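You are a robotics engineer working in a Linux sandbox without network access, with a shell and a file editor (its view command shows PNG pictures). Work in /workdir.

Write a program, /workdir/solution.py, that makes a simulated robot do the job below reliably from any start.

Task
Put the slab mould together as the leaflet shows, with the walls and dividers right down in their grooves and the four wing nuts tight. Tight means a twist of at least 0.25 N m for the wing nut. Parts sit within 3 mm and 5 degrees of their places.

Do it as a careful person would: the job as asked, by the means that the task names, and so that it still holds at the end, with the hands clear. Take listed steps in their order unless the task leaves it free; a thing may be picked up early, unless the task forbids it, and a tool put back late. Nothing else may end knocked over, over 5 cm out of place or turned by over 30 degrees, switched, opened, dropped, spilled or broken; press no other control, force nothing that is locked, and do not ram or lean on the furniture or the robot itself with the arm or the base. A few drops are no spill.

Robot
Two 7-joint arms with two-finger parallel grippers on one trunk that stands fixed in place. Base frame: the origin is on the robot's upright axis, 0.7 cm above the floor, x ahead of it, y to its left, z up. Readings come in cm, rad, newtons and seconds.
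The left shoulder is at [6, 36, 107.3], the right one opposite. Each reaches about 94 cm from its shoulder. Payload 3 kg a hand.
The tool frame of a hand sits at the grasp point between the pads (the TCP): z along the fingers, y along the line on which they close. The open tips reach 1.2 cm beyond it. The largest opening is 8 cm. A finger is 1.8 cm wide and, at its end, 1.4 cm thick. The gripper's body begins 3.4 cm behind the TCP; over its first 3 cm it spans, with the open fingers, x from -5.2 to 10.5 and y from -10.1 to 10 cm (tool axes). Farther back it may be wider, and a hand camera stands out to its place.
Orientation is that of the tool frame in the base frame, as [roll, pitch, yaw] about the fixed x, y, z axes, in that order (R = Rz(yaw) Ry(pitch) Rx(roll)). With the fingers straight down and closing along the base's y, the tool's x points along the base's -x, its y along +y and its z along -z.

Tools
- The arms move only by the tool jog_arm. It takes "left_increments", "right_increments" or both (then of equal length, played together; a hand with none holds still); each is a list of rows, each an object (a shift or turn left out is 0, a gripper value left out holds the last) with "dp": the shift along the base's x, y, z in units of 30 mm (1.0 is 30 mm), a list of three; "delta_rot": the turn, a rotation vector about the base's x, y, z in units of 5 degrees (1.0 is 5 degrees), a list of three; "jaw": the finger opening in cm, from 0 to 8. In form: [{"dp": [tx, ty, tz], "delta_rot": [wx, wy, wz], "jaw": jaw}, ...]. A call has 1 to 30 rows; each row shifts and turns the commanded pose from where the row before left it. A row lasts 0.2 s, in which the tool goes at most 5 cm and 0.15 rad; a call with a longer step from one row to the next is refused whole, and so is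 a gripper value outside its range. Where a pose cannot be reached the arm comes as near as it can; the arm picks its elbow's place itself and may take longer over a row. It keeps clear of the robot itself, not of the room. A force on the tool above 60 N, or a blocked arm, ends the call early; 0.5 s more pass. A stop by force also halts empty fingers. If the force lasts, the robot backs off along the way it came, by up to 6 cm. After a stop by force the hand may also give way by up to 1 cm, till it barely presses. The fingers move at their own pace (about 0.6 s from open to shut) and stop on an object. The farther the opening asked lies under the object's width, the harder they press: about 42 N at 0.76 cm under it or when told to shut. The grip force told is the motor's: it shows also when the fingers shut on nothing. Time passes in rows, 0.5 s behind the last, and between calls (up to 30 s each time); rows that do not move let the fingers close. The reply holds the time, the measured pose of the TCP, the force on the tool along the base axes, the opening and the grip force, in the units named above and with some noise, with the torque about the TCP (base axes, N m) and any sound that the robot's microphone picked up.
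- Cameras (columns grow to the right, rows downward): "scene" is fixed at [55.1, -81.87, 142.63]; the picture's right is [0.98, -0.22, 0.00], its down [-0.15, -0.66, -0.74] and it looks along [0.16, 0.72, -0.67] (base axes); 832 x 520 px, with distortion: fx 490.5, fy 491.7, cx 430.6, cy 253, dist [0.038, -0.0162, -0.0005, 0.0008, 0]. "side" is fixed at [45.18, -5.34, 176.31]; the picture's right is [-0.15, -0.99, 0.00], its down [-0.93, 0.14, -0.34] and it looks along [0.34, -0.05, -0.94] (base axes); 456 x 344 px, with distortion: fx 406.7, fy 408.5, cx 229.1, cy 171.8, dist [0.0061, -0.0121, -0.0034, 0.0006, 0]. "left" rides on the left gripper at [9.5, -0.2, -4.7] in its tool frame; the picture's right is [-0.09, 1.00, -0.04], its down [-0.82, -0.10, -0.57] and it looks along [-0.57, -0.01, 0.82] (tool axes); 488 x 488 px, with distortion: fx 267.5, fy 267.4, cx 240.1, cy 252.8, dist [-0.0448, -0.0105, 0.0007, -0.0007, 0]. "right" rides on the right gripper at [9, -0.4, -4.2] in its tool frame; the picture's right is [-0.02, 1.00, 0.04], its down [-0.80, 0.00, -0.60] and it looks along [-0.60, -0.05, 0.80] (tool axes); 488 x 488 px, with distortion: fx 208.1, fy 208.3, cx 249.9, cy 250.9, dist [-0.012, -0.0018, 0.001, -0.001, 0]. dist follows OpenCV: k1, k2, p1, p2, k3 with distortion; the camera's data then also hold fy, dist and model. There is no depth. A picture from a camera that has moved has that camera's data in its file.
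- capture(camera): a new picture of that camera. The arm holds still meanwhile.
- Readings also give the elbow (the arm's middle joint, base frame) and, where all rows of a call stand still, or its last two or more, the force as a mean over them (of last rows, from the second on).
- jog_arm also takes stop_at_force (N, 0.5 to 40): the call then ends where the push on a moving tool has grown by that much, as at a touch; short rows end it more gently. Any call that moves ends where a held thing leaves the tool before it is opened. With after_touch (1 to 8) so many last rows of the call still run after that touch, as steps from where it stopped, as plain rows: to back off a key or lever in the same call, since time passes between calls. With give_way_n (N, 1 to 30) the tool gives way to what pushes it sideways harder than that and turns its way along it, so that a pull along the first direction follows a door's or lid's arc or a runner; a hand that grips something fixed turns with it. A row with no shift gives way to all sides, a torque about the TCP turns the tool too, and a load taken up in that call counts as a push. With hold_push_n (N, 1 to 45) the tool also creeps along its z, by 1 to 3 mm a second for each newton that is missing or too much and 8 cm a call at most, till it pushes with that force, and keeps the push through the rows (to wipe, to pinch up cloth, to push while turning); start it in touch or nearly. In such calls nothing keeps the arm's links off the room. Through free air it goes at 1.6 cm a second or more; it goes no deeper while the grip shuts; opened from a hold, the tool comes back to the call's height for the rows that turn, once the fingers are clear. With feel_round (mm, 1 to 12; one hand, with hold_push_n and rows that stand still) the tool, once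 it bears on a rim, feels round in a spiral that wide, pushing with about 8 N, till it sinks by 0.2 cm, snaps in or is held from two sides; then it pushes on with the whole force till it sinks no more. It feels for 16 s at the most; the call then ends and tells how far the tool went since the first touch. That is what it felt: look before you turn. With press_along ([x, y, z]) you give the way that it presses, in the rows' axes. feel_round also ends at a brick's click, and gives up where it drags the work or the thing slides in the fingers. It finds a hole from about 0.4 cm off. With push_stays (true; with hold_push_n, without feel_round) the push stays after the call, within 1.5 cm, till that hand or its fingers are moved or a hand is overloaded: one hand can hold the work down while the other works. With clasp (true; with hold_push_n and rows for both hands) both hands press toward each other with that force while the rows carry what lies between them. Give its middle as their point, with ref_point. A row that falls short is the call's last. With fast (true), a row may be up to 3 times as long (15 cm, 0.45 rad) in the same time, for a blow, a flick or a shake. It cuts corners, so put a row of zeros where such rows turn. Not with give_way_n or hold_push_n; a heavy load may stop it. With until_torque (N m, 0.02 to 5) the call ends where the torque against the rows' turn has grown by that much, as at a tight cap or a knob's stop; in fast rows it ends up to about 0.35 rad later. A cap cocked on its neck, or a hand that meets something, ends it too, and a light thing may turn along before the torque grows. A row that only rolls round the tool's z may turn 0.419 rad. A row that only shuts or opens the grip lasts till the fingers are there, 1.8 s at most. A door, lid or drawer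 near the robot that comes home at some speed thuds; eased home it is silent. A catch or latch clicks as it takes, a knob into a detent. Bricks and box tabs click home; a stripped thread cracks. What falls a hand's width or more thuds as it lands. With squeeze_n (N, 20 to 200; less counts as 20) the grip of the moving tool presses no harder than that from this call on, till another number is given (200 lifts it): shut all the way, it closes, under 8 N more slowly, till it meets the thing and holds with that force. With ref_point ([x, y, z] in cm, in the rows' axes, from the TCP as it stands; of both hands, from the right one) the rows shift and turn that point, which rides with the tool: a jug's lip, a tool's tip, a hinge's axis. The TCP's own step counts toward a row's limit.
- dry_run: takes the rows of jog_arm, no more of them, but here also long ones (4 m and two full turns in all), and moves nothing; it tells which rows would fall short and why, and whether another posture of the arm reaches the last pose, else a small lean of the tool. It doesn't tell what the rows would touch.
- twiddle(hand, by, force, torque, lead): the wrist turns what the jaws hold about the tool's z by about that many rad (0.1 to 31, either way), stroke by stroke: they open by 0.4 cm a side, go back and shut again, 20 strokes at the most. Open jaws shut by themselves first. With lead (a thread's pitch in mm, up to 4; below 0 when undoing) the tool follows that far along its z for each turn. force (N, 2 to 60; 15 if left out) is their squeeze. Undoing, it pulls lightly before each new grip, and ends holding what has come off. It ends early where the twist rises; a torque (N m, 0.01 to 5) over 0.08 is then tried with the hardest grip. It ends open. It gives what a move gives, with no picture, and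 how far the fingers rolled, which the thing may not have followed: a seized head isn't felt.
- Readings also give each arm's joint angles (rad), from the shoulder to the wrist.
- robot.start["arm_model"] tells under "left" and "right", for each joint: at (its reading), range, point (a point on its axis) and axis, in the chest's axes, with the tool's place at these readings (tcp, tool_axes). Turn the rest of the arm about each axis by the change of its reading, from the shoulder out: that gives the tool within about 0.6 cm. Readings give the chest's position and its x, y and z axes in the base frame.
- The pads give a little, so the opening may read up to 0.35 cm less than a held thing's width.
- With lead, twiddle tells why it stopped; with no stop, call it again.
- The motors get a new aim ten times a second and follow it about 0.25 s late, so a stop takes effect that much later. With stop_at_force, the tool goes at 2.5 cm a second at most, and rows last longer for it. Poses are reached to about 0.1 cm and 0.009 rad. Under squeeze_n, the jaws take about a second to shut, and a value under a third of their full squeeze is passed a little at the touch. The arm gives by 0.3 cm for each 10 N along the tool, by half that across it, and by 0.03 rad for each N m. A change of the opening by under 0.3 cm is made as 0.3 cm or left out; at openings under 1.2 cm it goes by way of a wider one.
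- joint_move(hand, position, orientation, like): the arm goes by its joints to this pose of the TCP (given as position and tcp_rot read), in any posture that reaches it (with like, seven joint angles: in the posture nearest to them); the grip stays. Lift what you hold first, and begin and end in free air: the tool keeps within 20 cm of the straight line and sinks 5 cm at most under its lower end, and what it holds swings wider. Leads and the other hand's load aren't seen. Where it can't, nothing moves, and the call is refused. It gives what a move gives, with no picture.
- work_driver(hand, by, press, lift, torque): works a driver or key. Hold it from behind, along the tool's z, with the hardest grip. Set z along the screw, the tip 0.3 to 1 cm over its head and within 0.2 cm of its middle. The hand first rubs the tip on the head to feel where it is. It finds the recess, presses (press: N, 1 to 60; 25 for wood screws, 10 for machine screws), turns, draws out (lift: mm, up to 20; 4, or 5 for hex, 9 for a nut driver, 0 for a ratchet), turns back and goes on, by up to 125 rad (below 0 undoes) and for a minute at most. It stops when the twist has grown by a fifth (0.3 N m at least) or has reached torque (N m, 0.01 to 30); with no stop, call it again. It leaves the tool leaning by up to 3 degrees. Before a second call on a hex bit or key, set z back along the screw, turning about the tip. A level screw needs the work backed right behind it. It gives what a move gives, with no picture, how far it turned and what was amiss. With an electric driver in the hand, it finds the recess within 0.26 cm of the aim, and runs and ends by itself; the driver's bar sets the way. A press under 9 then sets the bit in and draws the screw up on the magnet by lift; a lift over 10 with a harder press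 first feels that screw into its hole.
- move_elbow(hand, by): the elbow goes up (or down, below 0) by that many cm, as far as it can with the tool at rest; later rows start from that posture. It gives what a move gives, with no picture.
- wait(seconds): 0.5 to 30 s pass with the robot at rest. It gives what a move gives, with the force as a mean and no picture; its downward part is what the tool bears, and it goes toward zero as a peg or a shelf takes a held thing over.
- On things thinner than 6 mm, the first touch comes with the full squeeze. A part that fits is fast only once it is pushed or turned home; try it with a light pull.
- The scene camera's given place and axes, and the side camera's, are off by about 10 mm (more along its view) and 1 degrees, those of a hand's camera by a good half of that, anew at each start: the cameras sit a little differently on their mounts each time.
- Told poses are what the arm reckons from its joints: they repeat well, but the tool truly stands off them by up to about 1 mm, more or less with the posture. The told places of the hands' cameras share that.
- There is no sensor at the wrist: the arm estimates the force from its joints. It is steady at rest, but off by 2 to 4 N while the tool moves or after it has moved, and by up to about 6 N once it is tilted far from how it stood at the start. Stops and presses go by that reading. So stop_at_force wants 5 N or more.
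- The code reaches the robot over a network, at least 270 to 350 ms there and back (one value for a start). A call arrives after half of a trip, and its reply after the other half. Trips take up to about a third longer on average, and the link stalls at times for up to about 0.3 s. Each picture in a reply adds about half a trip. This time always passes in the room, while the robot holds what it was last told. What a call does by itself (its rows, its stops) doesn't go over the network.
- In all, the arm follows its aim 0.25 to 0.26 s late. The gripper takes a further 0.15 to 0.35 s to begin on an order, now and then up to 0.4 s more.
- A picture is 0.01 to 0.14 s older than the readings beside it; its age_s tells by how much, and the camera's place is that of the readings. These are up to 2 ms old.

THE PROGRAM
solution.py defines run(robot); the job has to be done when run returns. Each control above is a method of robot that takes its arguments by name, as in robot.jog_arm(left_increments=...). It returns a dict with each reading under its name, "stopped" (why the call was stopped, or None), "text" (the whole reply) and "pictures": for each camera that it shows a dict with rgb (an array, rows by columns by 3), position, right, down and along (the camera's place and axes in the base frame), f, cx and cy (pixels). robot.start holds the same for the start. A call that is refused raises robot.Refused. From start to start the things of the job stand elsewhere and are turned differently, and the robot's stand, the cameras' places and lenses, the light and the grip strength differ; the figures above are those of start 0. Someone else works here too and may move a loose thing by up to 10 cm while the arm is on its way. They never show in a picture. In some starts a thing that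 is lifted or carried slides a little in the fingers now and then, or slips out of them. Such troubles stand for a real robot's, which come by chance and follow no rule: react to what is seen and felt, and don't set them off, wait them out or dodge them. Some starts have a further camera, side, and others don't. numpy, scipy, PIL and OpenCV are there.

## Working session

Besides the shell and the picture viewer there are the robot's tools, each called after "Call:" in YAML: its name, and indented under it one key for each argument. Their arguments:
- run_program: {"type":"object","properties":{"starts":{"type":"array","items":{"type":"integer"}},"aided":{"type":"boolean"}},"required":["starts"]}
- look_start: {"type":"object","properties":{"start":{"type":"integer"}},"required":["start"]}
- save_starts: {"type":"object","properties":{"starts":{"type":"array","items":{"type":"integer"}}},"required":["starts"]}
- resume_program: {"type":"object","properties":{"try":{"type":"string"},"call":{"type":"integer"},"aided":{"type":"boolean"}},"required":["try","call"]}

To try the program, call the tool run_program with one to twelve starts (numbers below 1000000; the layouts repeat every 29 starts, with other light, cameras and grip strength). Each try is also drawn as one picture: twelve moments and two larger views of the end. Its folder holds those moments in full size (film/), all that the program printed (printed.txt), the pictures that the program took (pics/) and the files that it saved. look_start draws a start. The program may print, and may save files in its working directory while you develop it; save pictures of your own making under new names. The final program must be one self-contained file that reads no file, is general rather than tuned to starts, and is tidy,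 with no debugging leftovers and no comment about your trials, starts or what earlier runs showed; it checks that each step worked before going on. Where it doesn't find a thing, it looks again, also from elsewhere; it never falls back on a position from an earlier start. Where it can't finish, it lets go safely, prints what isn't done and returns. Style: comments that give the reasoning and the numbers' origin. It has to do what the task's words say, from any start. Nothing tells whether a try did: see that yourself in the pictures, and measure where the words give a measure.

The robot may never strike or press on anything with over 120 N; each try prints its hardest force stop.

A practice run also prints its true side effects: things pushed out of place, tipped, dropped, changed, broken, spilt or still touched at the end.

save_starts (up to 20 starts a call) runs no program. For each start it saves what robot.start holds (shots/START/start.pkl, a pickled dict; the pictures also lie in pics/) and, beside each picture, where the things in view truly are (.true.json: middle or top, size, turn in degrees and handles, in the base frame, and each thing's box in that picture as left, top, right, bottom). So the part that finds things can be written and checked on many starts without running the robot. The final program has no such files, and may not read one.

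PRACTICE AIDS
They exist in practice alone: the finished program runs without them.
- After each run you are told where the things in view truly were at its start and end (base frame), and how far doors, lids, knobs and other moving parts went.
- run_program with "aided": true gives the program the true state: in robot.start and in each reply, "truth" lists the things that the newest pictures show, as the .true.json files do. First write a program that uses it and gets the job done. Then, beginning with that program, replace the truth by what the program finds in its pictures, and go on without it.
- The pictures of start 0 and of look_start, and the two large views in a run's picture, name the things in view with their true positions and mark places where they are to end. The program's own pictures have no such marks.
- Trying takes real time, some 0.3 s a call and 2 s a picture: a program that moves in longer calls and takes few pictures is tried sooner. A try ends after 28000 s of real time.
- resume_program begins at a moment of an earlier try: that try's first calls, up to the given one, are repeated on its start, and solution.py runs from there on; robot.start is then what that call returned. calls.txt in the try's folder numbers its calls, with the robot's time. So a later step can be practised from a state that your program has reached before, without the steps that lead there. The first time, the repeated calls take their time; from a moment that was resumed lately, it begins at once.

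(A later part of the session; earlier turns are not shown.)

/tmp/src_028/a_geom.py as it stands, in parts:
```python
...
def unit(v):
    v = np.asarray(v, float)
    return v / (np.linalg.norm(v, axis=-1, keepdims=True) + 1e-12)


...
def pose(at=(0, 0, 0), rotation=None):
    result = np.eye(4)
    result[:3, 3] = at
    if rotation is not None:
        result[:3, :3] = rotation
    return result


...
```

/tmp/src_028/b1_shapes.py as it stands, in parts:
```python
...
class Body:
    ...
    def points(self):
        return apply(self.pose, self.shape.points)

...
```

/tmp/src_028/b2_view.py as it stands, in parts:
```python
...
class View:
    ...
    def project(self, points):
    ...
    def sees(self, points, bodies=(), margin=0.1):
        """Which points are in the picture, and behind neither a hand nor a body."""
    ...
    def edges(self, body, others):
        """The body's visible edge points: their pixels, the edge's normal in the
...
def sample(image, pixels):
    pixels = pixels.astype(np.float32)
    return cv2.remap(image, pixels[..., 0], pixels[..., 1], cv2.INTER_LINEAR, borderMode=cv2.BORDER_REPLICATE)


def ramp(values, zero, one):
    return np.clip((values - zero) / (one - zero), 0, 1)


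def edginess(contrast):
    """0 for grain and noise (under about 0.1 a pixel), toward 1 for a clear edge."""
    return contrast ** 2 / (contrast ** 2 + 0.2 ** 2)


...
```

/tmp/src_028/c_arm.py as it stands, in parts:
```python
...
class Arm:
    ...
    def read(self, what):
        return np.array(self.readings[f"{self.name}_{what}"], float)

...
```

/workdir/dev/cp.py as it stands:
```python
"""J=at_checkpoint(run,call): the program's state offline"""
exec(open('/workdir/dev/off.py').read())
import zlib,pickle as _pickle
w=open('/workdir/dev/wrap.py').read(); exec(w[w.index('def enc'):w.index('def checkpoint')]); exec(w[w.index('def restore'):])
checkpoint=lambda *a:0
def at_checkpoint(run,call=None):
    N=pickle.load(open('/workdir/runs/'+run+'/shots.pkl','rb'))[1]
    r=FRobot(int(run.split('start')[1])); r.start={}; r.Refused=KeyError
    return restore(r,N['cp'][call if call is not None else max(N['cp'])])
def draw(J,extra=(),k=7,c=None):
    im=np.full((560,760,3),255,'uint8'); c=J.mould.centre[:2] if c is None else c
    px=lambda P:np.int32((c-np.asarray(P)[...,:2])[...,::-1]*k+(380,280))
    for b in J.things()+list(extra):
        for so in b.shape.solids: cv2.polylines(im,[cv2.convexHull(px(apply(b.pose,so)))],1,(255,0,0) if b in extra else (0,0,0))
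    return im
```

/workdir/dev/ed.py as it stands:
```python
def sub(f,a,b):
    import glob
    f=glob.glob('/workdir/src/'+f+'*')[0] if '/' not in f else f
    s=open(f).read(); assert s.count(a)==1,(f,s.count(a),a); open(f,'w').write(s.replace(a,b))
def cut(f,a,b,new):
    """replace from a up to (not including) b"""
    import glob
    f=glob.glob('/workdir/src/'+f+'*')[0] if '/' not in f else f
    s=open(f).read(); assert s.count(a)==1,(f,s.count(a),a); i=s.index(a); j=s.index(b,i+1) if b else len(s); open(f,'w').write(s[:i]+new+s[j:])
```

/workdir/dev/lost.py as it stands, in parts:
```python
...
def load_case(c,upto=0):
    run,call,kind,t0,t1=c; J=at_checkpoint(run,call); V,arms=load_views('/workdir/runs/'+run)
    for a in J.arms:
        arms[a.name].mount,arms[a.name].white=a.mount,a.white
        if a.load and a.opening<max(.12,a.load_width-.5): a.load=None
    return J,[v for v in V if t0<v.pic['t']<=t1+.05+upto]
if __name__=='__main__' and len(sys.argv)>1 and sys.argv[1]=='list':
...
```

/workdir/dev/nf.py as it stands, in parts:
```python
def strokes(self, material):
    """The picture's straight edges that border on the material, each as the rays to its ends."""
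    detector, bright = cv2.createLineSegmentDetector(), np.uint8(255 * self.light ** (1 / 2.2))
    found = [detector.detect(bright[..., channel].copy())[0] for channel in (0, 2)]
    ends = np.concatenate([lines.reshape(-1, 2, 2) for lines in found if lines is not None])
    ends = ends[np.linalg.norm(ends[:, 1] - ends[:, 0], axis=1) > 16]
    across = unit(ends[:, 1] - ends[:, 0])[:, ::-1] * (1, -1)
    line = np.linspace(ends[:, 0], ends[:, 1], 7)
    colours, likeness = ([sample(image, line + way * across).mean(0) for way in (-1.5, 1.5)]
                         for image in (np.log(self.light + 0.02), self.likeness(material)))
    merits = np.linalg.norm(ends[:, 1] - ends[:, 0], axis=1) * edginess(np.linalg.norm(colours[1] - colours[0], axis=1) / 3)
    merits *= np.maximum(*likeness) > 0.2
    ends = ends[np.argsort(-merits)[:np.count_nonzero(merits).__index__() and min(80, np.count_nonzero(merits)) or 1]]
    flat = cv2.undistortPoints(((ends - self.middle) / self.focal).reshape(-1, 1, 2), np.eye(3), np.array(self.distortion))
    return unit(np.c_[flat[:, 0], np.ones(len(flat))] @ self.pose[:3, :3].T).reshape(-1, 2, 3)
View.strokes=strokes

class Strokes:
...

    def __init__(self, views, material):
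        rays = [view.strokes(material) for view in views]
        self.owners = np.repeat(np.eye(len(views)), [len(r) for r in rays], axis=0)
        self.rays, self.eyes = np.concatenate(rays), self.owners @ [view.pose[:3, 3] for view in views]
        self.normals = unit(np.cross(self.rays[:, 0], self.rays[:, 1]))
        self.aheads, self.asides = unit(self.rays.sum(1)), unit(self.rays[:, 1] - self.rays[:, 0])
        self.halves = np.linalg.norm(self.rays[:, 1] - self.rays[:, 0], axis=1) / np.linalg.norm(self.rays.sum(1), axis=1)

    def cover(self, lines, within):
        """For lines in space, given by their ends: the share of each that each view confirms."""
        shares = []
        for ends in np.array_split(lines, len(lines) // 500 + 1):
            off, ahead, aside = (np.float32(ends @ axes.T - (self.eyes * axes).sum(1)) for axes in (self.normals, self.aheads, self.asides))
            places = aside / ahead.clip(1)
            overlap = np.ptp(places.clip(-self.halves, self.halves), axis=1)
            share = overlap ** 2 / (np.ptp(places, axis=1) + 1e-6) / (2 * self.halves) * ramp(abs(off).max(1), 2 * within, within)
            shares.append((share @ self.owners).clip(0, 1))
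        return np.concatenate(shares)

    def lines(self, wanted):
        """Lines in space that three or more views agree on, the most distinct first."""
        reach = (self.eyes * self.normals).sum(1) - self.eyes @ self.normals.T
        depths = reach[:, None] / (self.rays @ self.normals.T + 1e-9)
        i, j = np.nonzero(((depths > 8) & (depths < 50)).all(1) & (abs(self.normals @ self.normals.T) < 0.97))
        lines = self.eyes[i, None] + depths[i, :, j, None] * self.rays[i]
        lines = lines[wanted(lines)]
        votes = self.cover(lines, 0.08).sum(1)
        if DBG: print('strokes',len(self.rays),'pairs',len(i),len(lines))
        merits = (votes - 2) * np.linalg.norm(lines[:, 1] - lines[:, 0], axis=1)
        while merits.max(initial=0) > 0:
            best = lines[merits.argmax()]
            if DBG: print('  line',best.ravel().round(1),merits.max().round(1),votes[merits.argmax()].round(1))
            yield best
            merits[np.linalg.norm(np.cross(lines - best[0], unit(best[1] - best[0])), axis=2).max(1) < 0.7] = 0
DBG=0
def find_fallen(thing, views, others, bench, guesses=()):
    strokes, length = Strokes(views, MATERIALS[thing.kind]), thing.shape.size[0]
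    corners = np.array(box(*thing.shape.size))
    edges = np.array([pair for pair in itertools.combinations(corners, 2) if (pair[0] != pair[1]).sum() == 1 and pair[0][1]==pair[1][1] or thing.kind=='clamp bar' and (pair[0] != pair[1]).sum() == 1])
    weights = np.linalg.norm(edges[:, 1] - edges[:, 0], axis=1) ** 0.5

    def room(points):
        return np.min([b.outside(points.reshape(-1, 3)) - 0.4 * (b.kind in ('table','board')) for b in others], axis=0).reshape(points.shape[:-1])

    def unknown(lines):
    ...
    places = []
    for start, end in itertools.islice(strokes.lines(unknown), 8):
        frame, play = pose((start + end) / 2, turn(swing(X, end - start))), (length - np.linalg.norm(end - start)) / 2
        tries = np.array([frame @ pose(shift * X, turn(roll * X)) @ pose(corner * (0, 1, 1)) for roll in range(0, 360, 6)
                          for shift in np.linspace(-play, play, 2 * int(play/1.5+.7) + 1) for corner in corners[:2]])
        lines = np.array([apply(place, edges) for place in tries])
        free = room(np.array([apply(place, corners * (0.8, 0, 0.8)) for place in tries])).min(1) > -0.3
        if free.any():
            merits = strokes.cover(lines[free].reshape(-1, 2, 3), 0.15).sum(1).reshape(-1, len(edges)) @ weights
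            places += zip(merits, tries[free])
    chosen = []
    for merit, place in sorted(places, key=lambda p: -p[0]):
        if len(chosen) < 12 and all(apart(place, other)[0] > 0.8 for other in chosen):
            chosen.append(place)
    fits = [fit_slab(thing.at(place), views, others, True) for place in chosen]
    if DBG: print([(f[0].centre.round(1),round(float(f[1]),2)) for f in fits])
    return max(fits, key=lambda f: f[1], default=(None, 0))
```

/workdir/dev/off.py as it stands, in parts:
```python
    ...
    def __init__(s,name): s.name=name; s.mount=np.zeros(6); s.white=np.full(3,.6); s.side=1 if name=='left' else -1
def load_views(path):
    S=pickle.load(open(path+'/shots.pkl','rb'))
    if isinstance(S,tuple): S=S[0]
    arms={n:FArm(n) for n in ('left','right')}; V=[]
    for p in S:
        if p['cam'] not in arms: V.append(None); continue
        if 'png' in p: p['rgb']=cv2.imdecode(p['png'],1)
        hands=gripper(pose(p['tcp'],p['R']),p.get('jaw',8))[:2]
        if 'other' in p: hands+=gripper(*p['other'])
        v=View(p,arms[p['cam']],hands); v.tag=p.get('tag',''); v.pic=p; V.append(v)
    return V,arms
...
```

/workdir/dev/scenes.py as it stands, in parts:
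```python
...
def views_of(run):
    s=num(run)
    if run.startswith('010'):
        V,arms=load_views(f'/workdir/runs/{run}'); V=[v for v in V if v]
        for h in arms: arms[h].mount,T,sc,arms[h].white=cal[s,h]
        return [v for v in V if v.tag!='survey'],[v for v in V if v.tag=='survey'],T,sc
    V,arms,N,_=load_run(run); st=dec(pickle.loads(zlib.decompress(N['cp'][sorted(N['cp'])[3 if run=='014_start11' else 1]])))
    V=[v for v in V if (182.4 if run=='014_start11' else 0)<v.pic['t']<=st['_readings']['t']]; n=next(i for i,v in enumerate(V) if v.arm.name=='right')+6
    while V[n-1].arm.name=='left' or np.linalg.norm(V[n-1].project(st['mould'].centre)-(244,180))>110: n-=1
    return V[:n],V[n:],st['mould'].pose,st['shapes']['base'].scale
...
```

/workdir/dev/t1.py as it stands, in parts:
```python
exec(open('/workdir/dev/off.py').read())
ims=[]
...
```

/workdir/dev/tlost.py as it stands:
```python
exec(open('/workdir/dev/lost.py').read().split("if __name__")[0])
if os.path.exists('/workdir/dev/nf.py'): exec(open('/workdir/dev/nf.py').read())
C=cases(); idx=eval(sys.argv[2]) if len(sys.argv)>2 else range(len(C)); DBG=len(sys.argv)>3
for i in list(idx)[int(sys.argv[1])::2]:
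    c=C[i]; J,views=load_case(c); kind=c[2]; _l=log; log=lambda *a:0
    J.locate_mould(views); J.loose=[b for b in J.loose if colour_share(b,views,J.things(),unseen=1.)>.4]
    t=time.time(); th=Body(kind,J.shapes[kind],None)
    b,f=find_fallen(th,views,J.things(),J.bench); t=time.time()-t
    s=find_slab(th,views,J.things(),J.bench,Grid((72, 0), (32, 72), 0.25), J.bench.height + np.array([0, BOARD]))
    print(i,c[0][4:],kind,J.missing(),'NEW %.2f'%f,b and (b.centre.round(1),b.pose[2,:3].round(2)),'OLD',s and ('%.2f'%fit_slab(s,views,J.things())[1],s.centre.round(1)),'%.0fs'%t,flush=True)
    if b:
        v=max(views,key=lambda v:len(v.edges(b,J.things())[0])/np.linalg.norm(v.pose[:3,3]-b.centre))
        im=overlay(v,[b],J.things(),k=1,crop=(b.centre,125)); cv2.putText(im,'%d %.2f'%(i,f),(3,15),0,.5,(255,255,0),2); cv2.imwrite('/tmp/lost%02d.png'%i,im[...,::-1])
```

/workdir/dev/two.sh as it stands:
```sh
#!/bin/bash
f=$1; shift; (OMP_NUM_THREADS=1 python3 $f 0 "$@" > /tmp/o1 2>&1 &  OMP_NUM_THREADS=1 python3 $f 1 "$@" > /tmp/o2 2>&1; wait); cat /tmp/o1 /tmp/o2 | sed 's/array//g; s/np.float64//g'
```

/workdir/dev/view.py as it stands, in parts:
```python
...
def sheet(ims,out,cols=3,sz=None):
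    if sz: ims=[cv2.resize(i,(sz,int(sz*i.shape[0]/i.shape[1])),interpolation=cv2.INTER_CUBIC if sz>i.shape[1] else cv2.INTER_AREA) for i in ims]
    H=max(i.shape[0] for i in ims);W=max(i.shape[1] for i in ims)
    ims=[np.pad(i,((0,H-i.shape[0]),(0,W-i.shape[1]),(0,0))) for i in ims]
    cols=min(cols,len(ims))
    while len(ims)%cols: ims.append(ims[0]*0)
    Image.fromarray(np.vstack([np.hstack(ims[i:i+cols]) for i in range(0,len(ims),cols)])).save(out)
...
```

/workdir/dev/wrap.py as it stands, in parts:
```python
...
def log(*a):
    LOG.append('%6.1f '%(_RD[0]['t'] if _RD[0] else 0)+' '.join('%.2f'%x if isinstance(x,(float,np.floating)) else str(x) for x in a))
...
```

```bash
cd /workdir && python3 - <<'EOF'
exec(open('dev/ed.py').read())
f='dev/nf.py'
cut(f,"def strokes(self, material):","View.strokes=",'''def strokes(self, material, others):
    """The picture's most distinct straight edges that border on the material and
    belong to no known body, each as the rays to its two ends."""
    detector, bright = cv2.createLineSegmentDetector(), np.uint8(255 * self.light ** (1 / 2.2))
    ends = np.concatenate([detector.detect(bright[..., channel].copy())[0] for channel in (0, 2)]).reshape(-1, 2, 2)
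    line, across = np.linspace(ends[:, 0], ends[:, 1], 9), unit(ends[:, 1] - ends[:, 0])[:, ::-1] * (1, -1)
    colours, likeness = ([sample(image, line + way * across).mean(0) for way in (-1.5, 1.5)]
                         for image in (np.log(self.light + 0.02), self.likeness(material)))
    known = KDTree(np.concatenate([self.edges(body, others)[1] for body in others]))
    merits = np.linalg.norm(ends[:, 1] - ends[:, 0], axis=1) * edginess(np.linalg.norm(colours[1] - colours[0], axis=1) / 6)
    merits *= (np.maximum(*likeness) > 0.2) & (np.median(known.query(line)[0], axis=0) > 2.5)
    ends = ends[np.argsort(-merits)[:np.clip(np.count_nonzero(merits), 1, 80)]]
    self.ends=ends
    flat = cv2.undistortPoints(((ends - self.middle) / self.focal).reshape(-1, 1, 2), np.eye(3), np.array(self.distortion))
    return unit(np.c_[flat[:, 0], np.ones(len(flat))] @ self.pose[:3, :3].T).reshape(-1, 2, 3)
from scipy.spatial import KDTree
''')
sub(f,"def __init__(self, views, material):\n        rays = [view.strokes(material)","def __init__(self, views, material, others):\n        rays = [view.strokes(material, others)")
sub(f,"MATERIALS[thing.kind]), thing","MATERIALS[thing.kind], others), thing")
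EOF
cat >> dev/tlost.py <<'EOF'
    if DBG:
        ims=[]
        for v in views:
            im=v.pic['rgb'].copy()
            for a,e in v.ends: cv2.line(im,np.int32(a+.5),np.int32(e+.5),(0,0,255))
            ims.append(np.ascontiguousarray(im[::-1,::-1]))
        sheet([ims[k] for k in eval(sys.argv[3])],'/workdir/dev/v.png',3)
EOF
dev/two.sh dev/tlost.py '(0,2,7,10,11,14,21,22,25,26,31,32,34,39,44)' | sort -n | cut -c1-200
```

```text
0 start117 long wall ['long wall'] NEW 0.00 (([52.9,  0.6, 77.8]), ([ 0.02, -0.75,  0.66])) OLD None 11s
2 start146 short wall ['short wall'] NEW 0.86 (([80.4, 16.2, 77.5]), ([-0.  ,  1.  ,  0.01])) OLD None 9s
7 start147 clamp bar ['clamp bar'] NEW 0.67 (([ 74.9, -39.8,  77.5]), ([-0.  , -0.07, -1.  ])) OLD None 8s
10 start150 long wall ['long wall'] NEW 0.00 (([62.5, -1.4, 74.6]), ([ 0.  ,  1.  , -0.09])) OLD None 9s
11 start150 long wall ['long wall'] NEW 0.74 (([76.9, 32.6, 75.8]), ([-0.1, -1. ,  0. ])) OLD None 9s
14 start150 clamp bar ['clamp bar'] NEW 0.86 (([ 76.2, -31.8,  74.9]), ([ 0.  ,  1.  , -0.02])) OLD None 7s
22 start151 clamp bar ['clamp bar'] NEW 0.89 (([ 82. , -36.7,  75. ]), ([-0.  ,  1.  ,  0.01])) OLD None 9s
26 start155 short wall ['short wall'] NEW 0.60 (([65.4, 18.9, 78.6]), ([ 0.03, -0.04, -1.  ])) OLD None 10s
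32 start160 short wall ['short wall', 'wing nut'] NEW 0.90 (([68.4,  7.9, 76.8]), ([-0.,  1.,  0.])) OLD None 12s
39 start162 short wall ['short wall'] NEW 0.78 (([76.8, 16.5, 76.1]), ([-0.15, -0.99, -0.01])) OLD None 12s
```

```bash
cd /workdir && tail -5 /tmp/o1; /usr/bin/time -v python3 dev/tlost.py 0 '(10,)' '(0,1,2,5,6,7)' 2>&1 | sed 's/array//g' | grep -v "^\s[A-LN-Z]" | cut -c1-600
```

```text
0 start117 long wall ['long wall'] NEW 0.00 (array([52.9,  0.6, 77.8]), array([ 0.02, -0.75,  0.66])) OLD None 11s
7 start147 clamp bar ['clamp bar'] NEW 0.67 (array([ 74.9, -39.8,  77.5]), array([-0.  , -0.07, -1.  ])) OLD None 8s
11 start150 long wall ['long wall'] NEW 0.74 (array([76.9, 32.6, 75.8]), array([-0.1, -1. ,  0. ])) OLD None 9s
bash: line 511: /usr/bin/time: No such file or directory
```

View /workdir/dev/v.png

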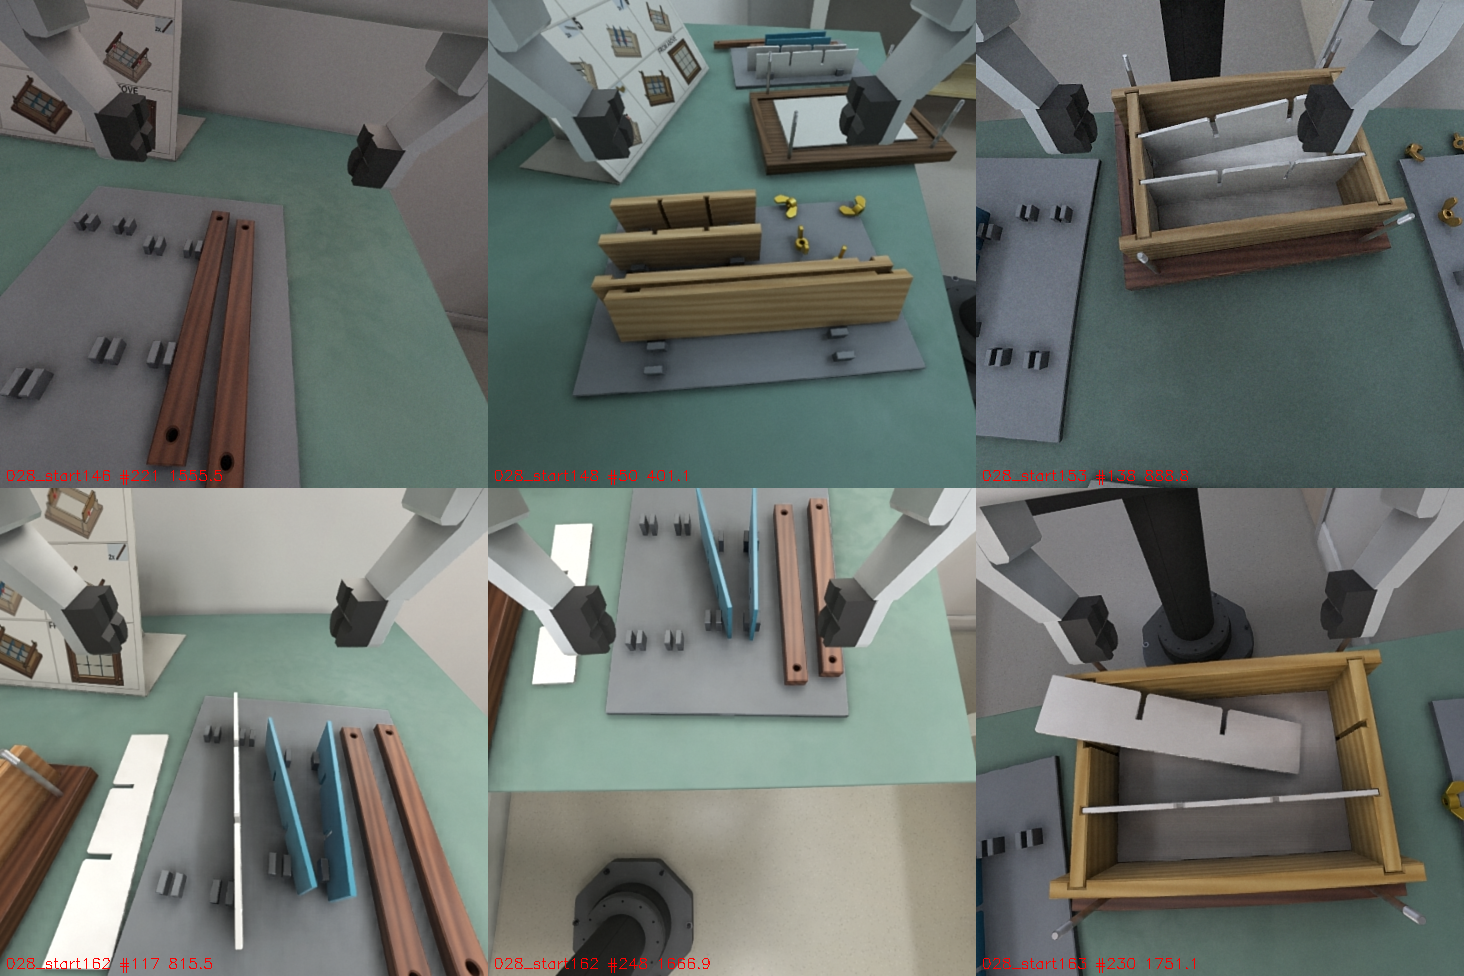

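```bash
cd /workdir && python3 - <<'EOF'
exec(open('dev/ed.py').read())
sub('dev/off.py',"def load_views(path):","def load_views(path,t0=-1,t1=1e9):")
sub('dev/off.py',"if p['cam'] not in arms: V.append","if p['cam'] not in arms or not t0<p.get('t',0)<=t1: V.append")
sub('dev/lost.py',"load_views('/workdir/runs/'+run)","load_views('/workdir/runs/'+run,t0,t1+.05+upto)")
sub('dev/lost.py',"[v for v in V if t0<v.pic['t']<=t1+.05+upto]","[v for v in V if v]")
EOF
python3 dev/tlost.py 0 '(10,)' '(0,1,2,5,6,7)' 2>&1 | sed 's/array//g' | cut -c1-600
```

```text
strokes 1223 pairs 411209 20404
  line [ 57.7   6.9  75.8  62.1 -13.5  76.2] 68.0 5.3
  line [ 57.5   6.7  76.9  61.5 -12.5  77.8] 56.7 4.9
  line [ 57.7   6.8  76.1  61.8 -12.8  77.1] 53.5 4.7
  line [ 57.6   6.8  76.6  62.2 -13.7  75.8] 52.6 4.5
  line [ 58.5  -3.2  75.7  60.3 -14.3  75.7] 49.0 6.4
  line [86.6 34.  76.1 61.5 35.1 76.7] 44.5 3.8
  line [68.8 31.5 79.1 79.9 30.8 78.9] 43.2 5.9
  line [ 57.7   5.7  77.   61.9 -13.6  77.1] 40.6 4.1
[(([62.5, -1.4, 74.6]), 0.0), (([63. , -4. , 74.7]), 0.0), (([70.5, 32.3, 76.5]), 0.0), (([62.5, -2.8, 76.5]), 0.0), (([58.1, -5.1, 74.1]), 0.0), (([58.2, -5.1, 73.9]), 0.0), (([63. , -4.1, 74.8]), 0.0), (([63. , -4.1, 74.8]), 0.0), (([57.9, -3.9, 74. ]), 0.0), (([70.5, 32.3, 76.5]), 0.0), (([58.5, -6.4, 74.1]), 0.0), (([57.6, -4. , 75.4]), 0.0)]
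10 start150 long wall ['long wall'] NEW 0.00 (([62.5, -1.4, 74.6]), ([ 0.  ,  1.  , -0.09])) OLD None 9s
```

View /workdir/dev/v.png

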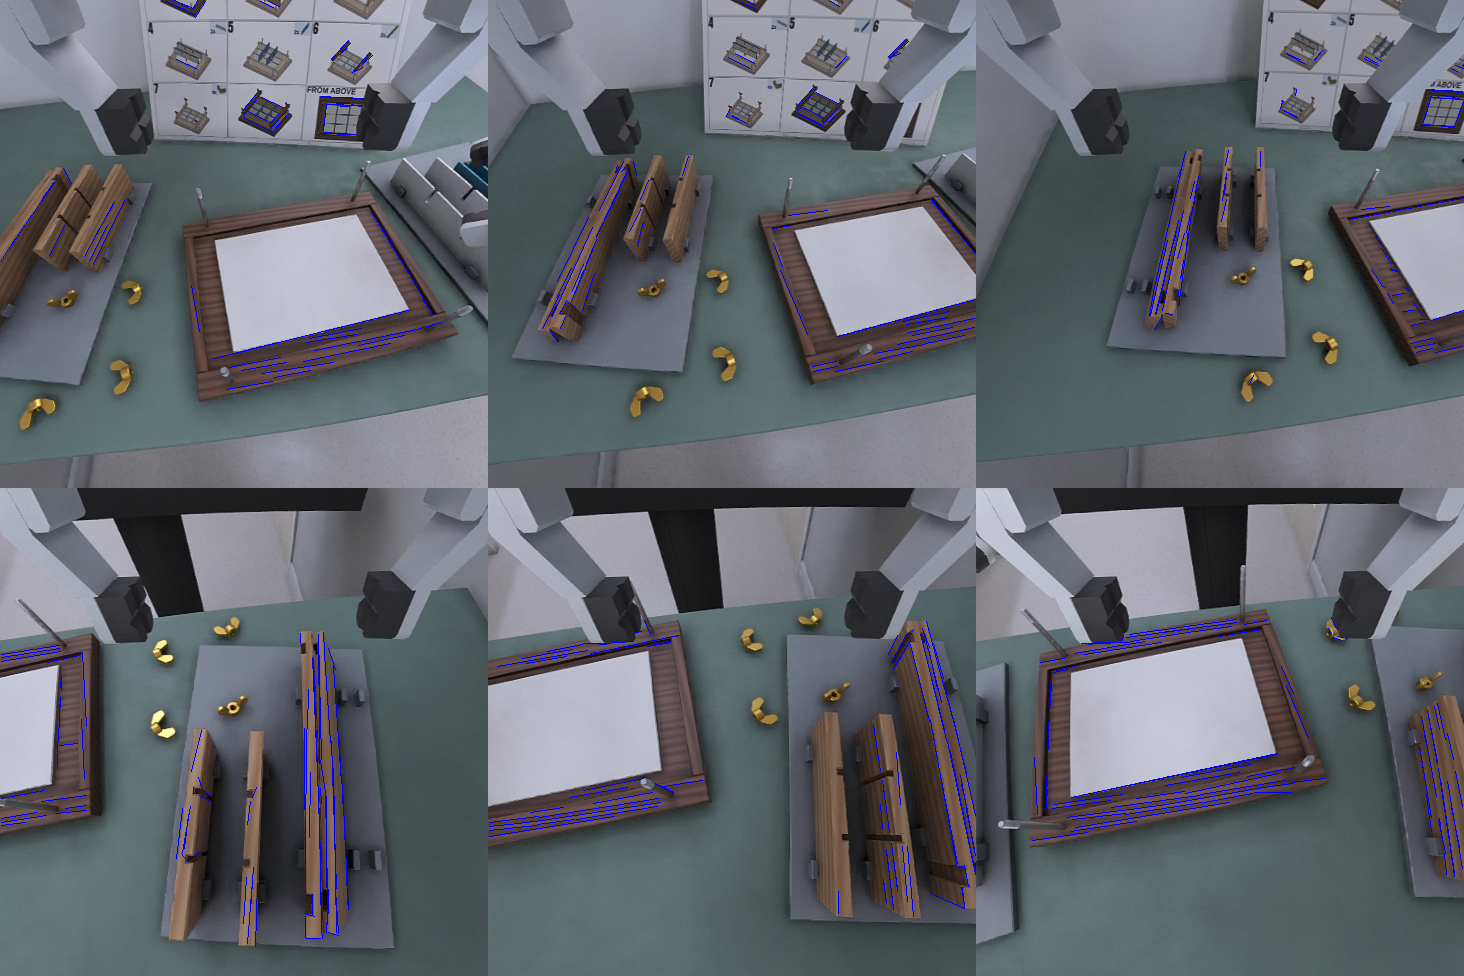

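```bash
cd /workdir && python3 - <<'EOF'
exec(open('dev/ed.py').read())
f='dev/nf.py'
cut(f,"    merits = np.linalg.norm(ends[:, 1]","    self.ends=",'''    strengths = ramp(np.linalg.norm(colours[1] - colours[0], axis=1), 0.3, 0.8)   # less is wood grain
    strengths *= (np.maximum(*likeness) > 0.2) & (np.median(known.query(line)[0], axis=0) > 2.5)
    best = np.argsort(-strengths * np.linalg.norm(ends[:, 1] - ends[:, 0], axis=1))[:60]
    ends=ends[best]; self.st=strengths[best]
''')
sub(f,".T).reshape(-1, 2, 3)\n",".T).reshape(-1, 2, 3), strengths[best]\n")
cut(f,"        rays = [view.strokes(","        self.normals =",'''        self.rays, strengths = map(np.concatenate, zip(*(view.strokes(material, others) for view in views)))
        owners = np.repeat(np.eye(len(views)), 60, axis=0)
        self.eyes, self.owners = owners @ [view.pose[:3, 3] for view in views], np.float32(owners * strengths[:, None])
''')
sub(f,"(votes - 2)","(votes - 1.8)")
sub('dev/tlost.py',"for a,e in v.ends: cv2.line(im,np.int32(a+.5),np.int32(e+.5),(0,0,255))","for (a,e),w in zip(v.ends,v.st):\n                if w>0: cv2.line(im,np.int32(a+.5),np.int32(e+.5),(0,int(255*w),int(255-255*w)))")
EOF
python3 dev/tlost.py 0 '(10,)' '(0,1,2,5,6,7)' 2>&1 | sed 's/array//g' | cut -c1-600
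```

```text
strokes 960 pairs 239336 15288
  line [ 57.7   6.9  75.8  62.1 -13.5  76.2] 72.1 5.3
  line [ 57.6   6.8  76.5  62.2 -13.6  76. ] 55.1 4.4
  line [ 57.7   6.9  75.8  61.7 -12.8  77.2] 48.8 4.2
  line [68.8 31.5 79.1 79.9 30.8 78.9] 45.5 5.9
  line [ 57.6   6.8  76.5  61.7 -12.7  77.4] 43.7 4.0
  line [83.1 32.5 78.1 57.4 33.9 78.3] 43.4 3.5
  line [75.5 -6.9 76.2 71.6 10.9 76.2] 37.8 3.9
  line [ 58.1   3.9  77.3  61.5 -13.3  78.4] 32.1 3.6
[(([62.5, -1.4, 74.6]), 0.0), (([63. , -4. , 74.7]), 0.0), (([63. , -4.1, 74.8]), 0.0), (([57.9, -3.9, 73.9]), 0.0), (([62.5, -2.8, 76.5]), 0.0), (([57.9, -3.9, 74. ]), 0.0), (([58.1, -5.2, 74.1]), 0.0), (([63. , -4.1, 74.8]), 0.0), (([62.7, -1.4, 74.8]), 0.0), (([57.9, -3.9, 74. ]), 0.0), (([58.5, -6.4, 74.1]), 0.0), (([57.6, -3.9, 75.3]), 0.0)]
10 start150 long wall ['long wall'] NEW 0.00 (([62.5, -1.4, 74.6]), ([ 0.  ,  1.  , -0.09])) OLD None 8s
```

View /workdir/dev/v.png

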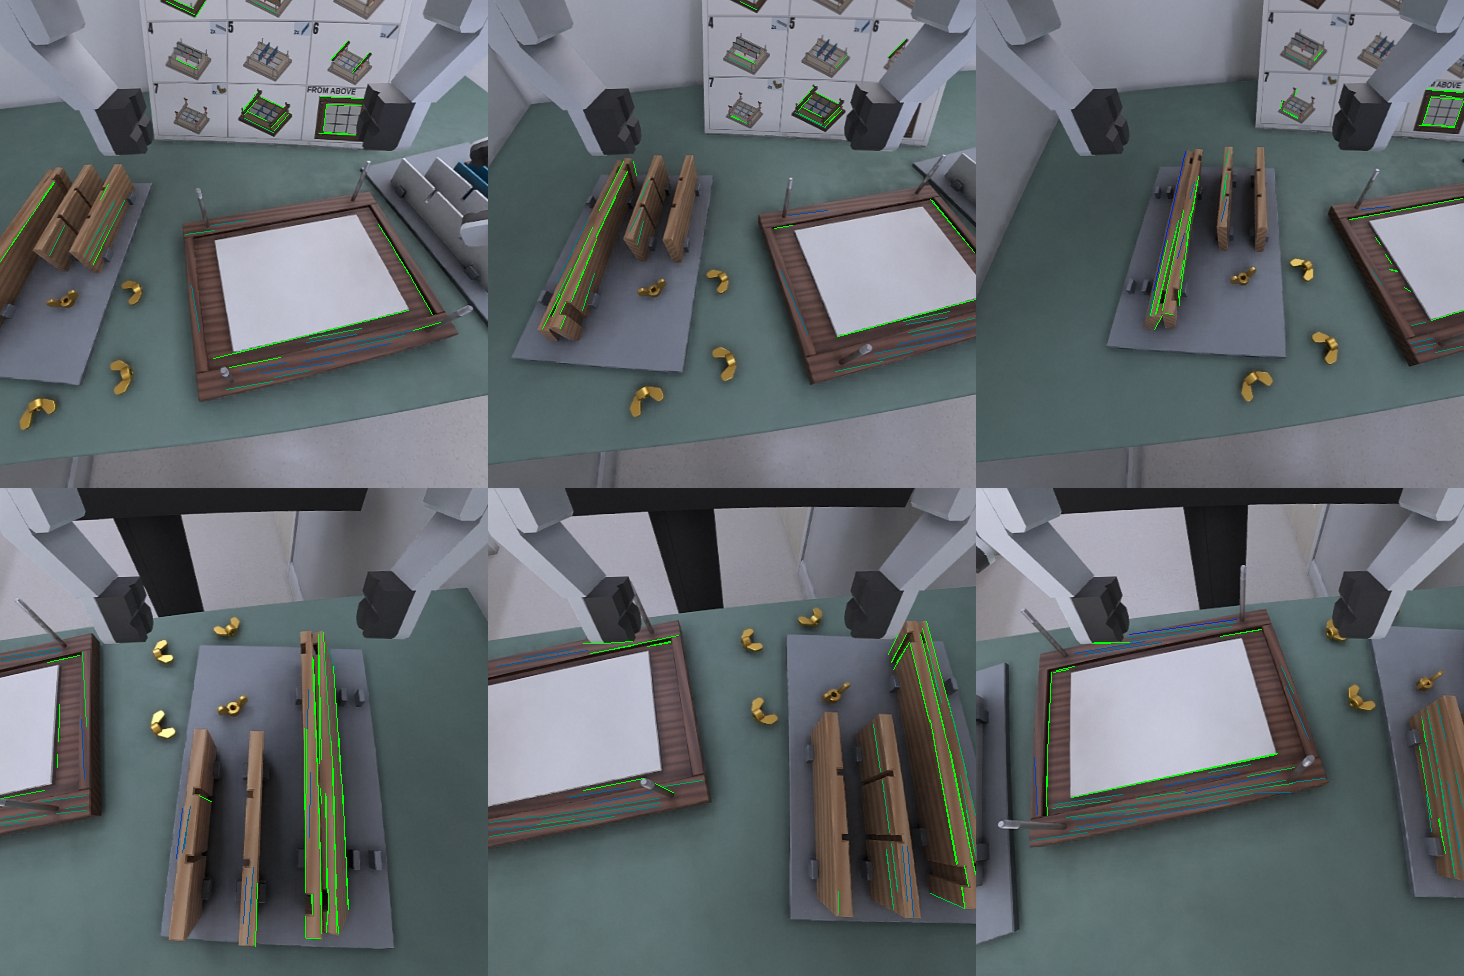

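```bash
cd /workdir && python3 - <<'EOF'
exec(open('dev/ed.py').read())
f='dev/nf.py'
sub(f,"    known = KDTree(np.concatenate([self.edges(body, others)[1] for body in others]))","    points = np.concatenate([body.points for body in others])\n    known = KDTree(self.project(points[self.sees(points, others, -0.05)]))")
cut(f,"    def cover(self","    def lines(",'''    def cover(self, lines, within):
        """How well each line in space, given by its ends, coincides with each stroke."""
        off, ahead, aside = (np.float32(lines @ axes.T - (self.eyes * axes).sum(1)) for axes in (self.normals, self.aheads, self.asides))
        places = aside / ahead.clip(1)
        overlap = np.ptp(places.clip(-self.halves, self.halves), axis=1)
        return overlap ** 2 / (np.ptp(places, axis=1) + 1e-6) / (2 * self.halves) * ramp(abs(off).max(1), 2 * within, within)

    def votes(self, lines, within):
        """How many views confirm each line."""
        return np.concatenate([(self.cover(some, within) @ self.owners).clip(0, 1).sum(1)
                               for some in np.array_split(lines, len(lines) // 500 + 1)])

''')
cut(f,"        lines = lines[wanted(lines)]","DBG=0",'''        keep = wanted(lines)
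        lines, i, j = lines[keep], i[keep], j[keep]
        votes = self.votes(lines, 0.1)
        merits = (votes - 1.8) * np.linalg.norm(lines[:, 1] - lines[:, 0], axis=1)
        while merits.max(initial=0) > 0:
            best = merits.argmax()
            if DBG: print('  line',lines[best].ravel().round(1),merits.max().round(1),votes[merits.argmax()].round(1))
            yield lines[best]
            spent = self.cover(lines[best, None], 0.1)[0] > 0.3
            merits[spent[i] | spent[j]] = merits[best] = 0
''')
sub(f,"strokes.cover(lines[free].reshape(-1, 2, 3), 0.15).sum(1)","strokes.votes(lines[free].reshape(-1, 2, 3), 0.15)")
EOF
python3 dev/tlost.py 0 '(10,)' '(0,1,2,5,6,7)' 2>&1 | sed 's/array//g' | cut -c1-600;  dev/two.sh dev/tlost.py '(0,2,7,8,9,11,14,15,16,17,21,22,23,25,26,28,30,31,32,34,35,36,38,39,44)' | sort -n | cut -c1-200
```

```text
  line [83.1 32.5 78.  57.4 33.9 78.3] 61.5 4.2
  line [68.2 31.6 79.1 80.1 30.9 79.1] 50.5 6.0
  line [ 66.4 -15.8  75.1  77.3 -13.5  75. ] 31.0 4.6
  line [86.4 34.  76.3 61.5 35.1 76.6] 24.8 2.8
  line [70.5 32.2 79.5 58.3 33.  79.4] 21.1 3.5
  line [66.6 33.7 79.  58.  34.2 78.9] 21.0 4.2
  line [61.  31.8 79.1 69.  31.4 79. ] 19.8 4.3
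  line [55.4 34.7 75.6 70.1 33.4 76.3] 17.9 3.0
[(([70.5, 32.5, 81.4]), 0.0), (([70.6, 32.5, 81.4]), 0.0), (([69.3, 33.1, 76.9]), 0.0), (([67.9, 33.1, 76.9]), 0.0), (([71.9, 32.4, 81.4]), 0.0), (([70.6, 32.5, 81.4]), 0.0), (([71.9, 32.1, 76.5]), 0.0), (([70.6, 33.3, 77.2]), 0.58), (([73.2, 32.3, 76.6]), 0.0), (([73.2, 32.4, 81.4]), 0.0), (([70.6, 33.3, 77.2]), 0.58), (([73.2, 33.2, 77.2]), 0.0)]
10 start150 long wall ['long wall'] NEW 0.58 (([70.6, 33.3, 77.2]), ([-0. , -0.6, -0.8])) OLD None 7s
0 start117 long wall ['long wall'] NEW 0.86 (([76.1, 28.6, 77.4]), ([-0.  ,  1.  ,  0.03])) OLD None 7s
2 start146 short wall ['short wall'] NEW 0.86 (([80.4, 16.2, 77.5]), ([-0.  ,  1.  ,  0.01])) OLD None 9s
7 start147 clamp bar ['clamp bar'] NEW 0.68 (([ 74.9, -39.8,  77.5]), ([ 0.  ,  0.06, -1.  ])) OLD None 8s
8 start147 clamp bar ['clamp bar'] NEW 0.00 (([ 68.6, -17. ,  82.5]), ([ 0.  ,  0.04, -1.  ])) OLD None 9s
9 start148 long wall ['long wall'] NEW 0.49 (([77. , 28.3, 76.9]), ([-0.  ,  0.08, -1.  ])) OLD ('0.00', ([76.9, 28.5, 76.9])) 7s
11 start150 long wall ['long wall'] NEW 0.74 (([76.9, 32.6, 75.8]), ([-0.1, -1. ,  0. ])) OLD None 8s
14 start150 clamp bar ['clamp bar'] NEW 0.86 (([ 76.2, -31.8,  74.9]), ([ 0.  ,  1.  , -0.02])) OLD None 8s
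15 start150 clamp bar ['clamp bar'] NEW 0.84 (([ 71.3, -33.9,  74.9]), ([-0.  ,  1.  ,  0.01])) OLD None 9s
16 start151 short wall ['short wall'] NEW 0.74 (([74.3, 20.2, 82. ]), ([-0.01, -0.01, -1.  ])) OLD None 8s
17 start151 short wall ['short wall', 'short wall', 'wing nut', 'wing nut'] NEW 0.76 (([73.8, 17.6, 77.1]), ([ 0.07,  0.42, -0.9 ])) OLD ('0.46', ([80.5, 16. , 76.6])) 10s
21 start151 clamp bar ['clamp bar'] NEW 0.89 (([ 82.2, -37.2,  75. ]), ([-0.,  1.,  0.])) OLD ('0.36', ([ 82. , -36.7,  75.4])) 8s
22 start151 clamp bar ['clamp bar'] NEW 0.89 (([ 82. , -36.7,  75. ]), ([-0.  ,  1.  ,  0.01])) OLD None 9s
23 start153 short wall ['short wall'] NEW 0.69 (([80.4, 33. , 77.2]), ([ 0.  , -0.02, -1.  ])) OLD ('0.83', ([80.4, 32.9, 77.2])) 8s
25 start155 long wall ['long wall'] NEW 0.91 (([79.5, 49.1, 76.6]), ([ 0.  , -0.01, -1.  ])) OLD ('0.88', ([79.5, 49.1, 76.6])) 8s
26 start155 short wall ['short wall'] NEW 0.00 (([78.1,  2.2, 81.4]), ([-0.01, -0.79, -0.61])) OLD None 8s
28 start159 long wall ['long wall'] NEW 0.80 (([74.6, 37.1, 77.5]), ([-0.  , -0.02, -1.  ])) OLD ('0.78', ([74.6, 37. , 77.5])) 8s
30 start159 clamp bar ['clamp bar'] NEW 0.87 (([ 75.4, -38.1,  75.4]), ([ 0.  , -0.03,  1.  ])) OLD ('0.84', ([ 75.4, -38.1,  75.4])) 7s
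31 start160 short wall ['short wall', 'wing nut'] NEW 0.88 (([77.2, 33.1, 76.6]), ([-0.14,  0.99, -0.06])) OLD None 9s
32 start160 short wall ['short wall', 'wing nut'] NEW 0.90 (([68.4,  7.9, 76.8]), ([-0.,  1.,  0.])) OLD None 10s
34 start160 clamp bar ['clamp bar'] NEW 0.00 (([96.9, -6.6, 74.7]), ([0.01, 0.29, 0.96])) OLD None 8s
35 start160 clamp bar ['clamp bar'] NEW 0.90 (([ 74.2, -30.9,  75.3]), ([ 0.  ,  0.08, -1.  ])) OLD ('0.81', ([ 74.2, -30.9,  75.3])) 7s
36 start161 short wall ['short wall'] NEW 0.73 (([83.6, 14.9, 76.5]), ([-0.  , -0.01, -1.  ])) OLD ('0.83', ([83.6, 14.9, 76.5])) 7s
38 start161 clamp bar ['clamp bar'] NEW 0.85 (([ 63.2, -49.3,  74.4]), ([ 0.  ,  0.06, -1.  ])) OLD ('0.81', ([ 63.2, -49.3,  74.4])) 7s
39 start162 short wall ['short wall'] NEW 0.77 (([76.8, 16.5, 76.1]), ([-0.15, -0.99, -0.01])) OLD None 9s
44 start163 long wall ['long wall'] NEW 0.71 (([75.3, 37.1, 76.6]), ([ 0.03,  0.59, -0.8 ])) OLD None 8s
```

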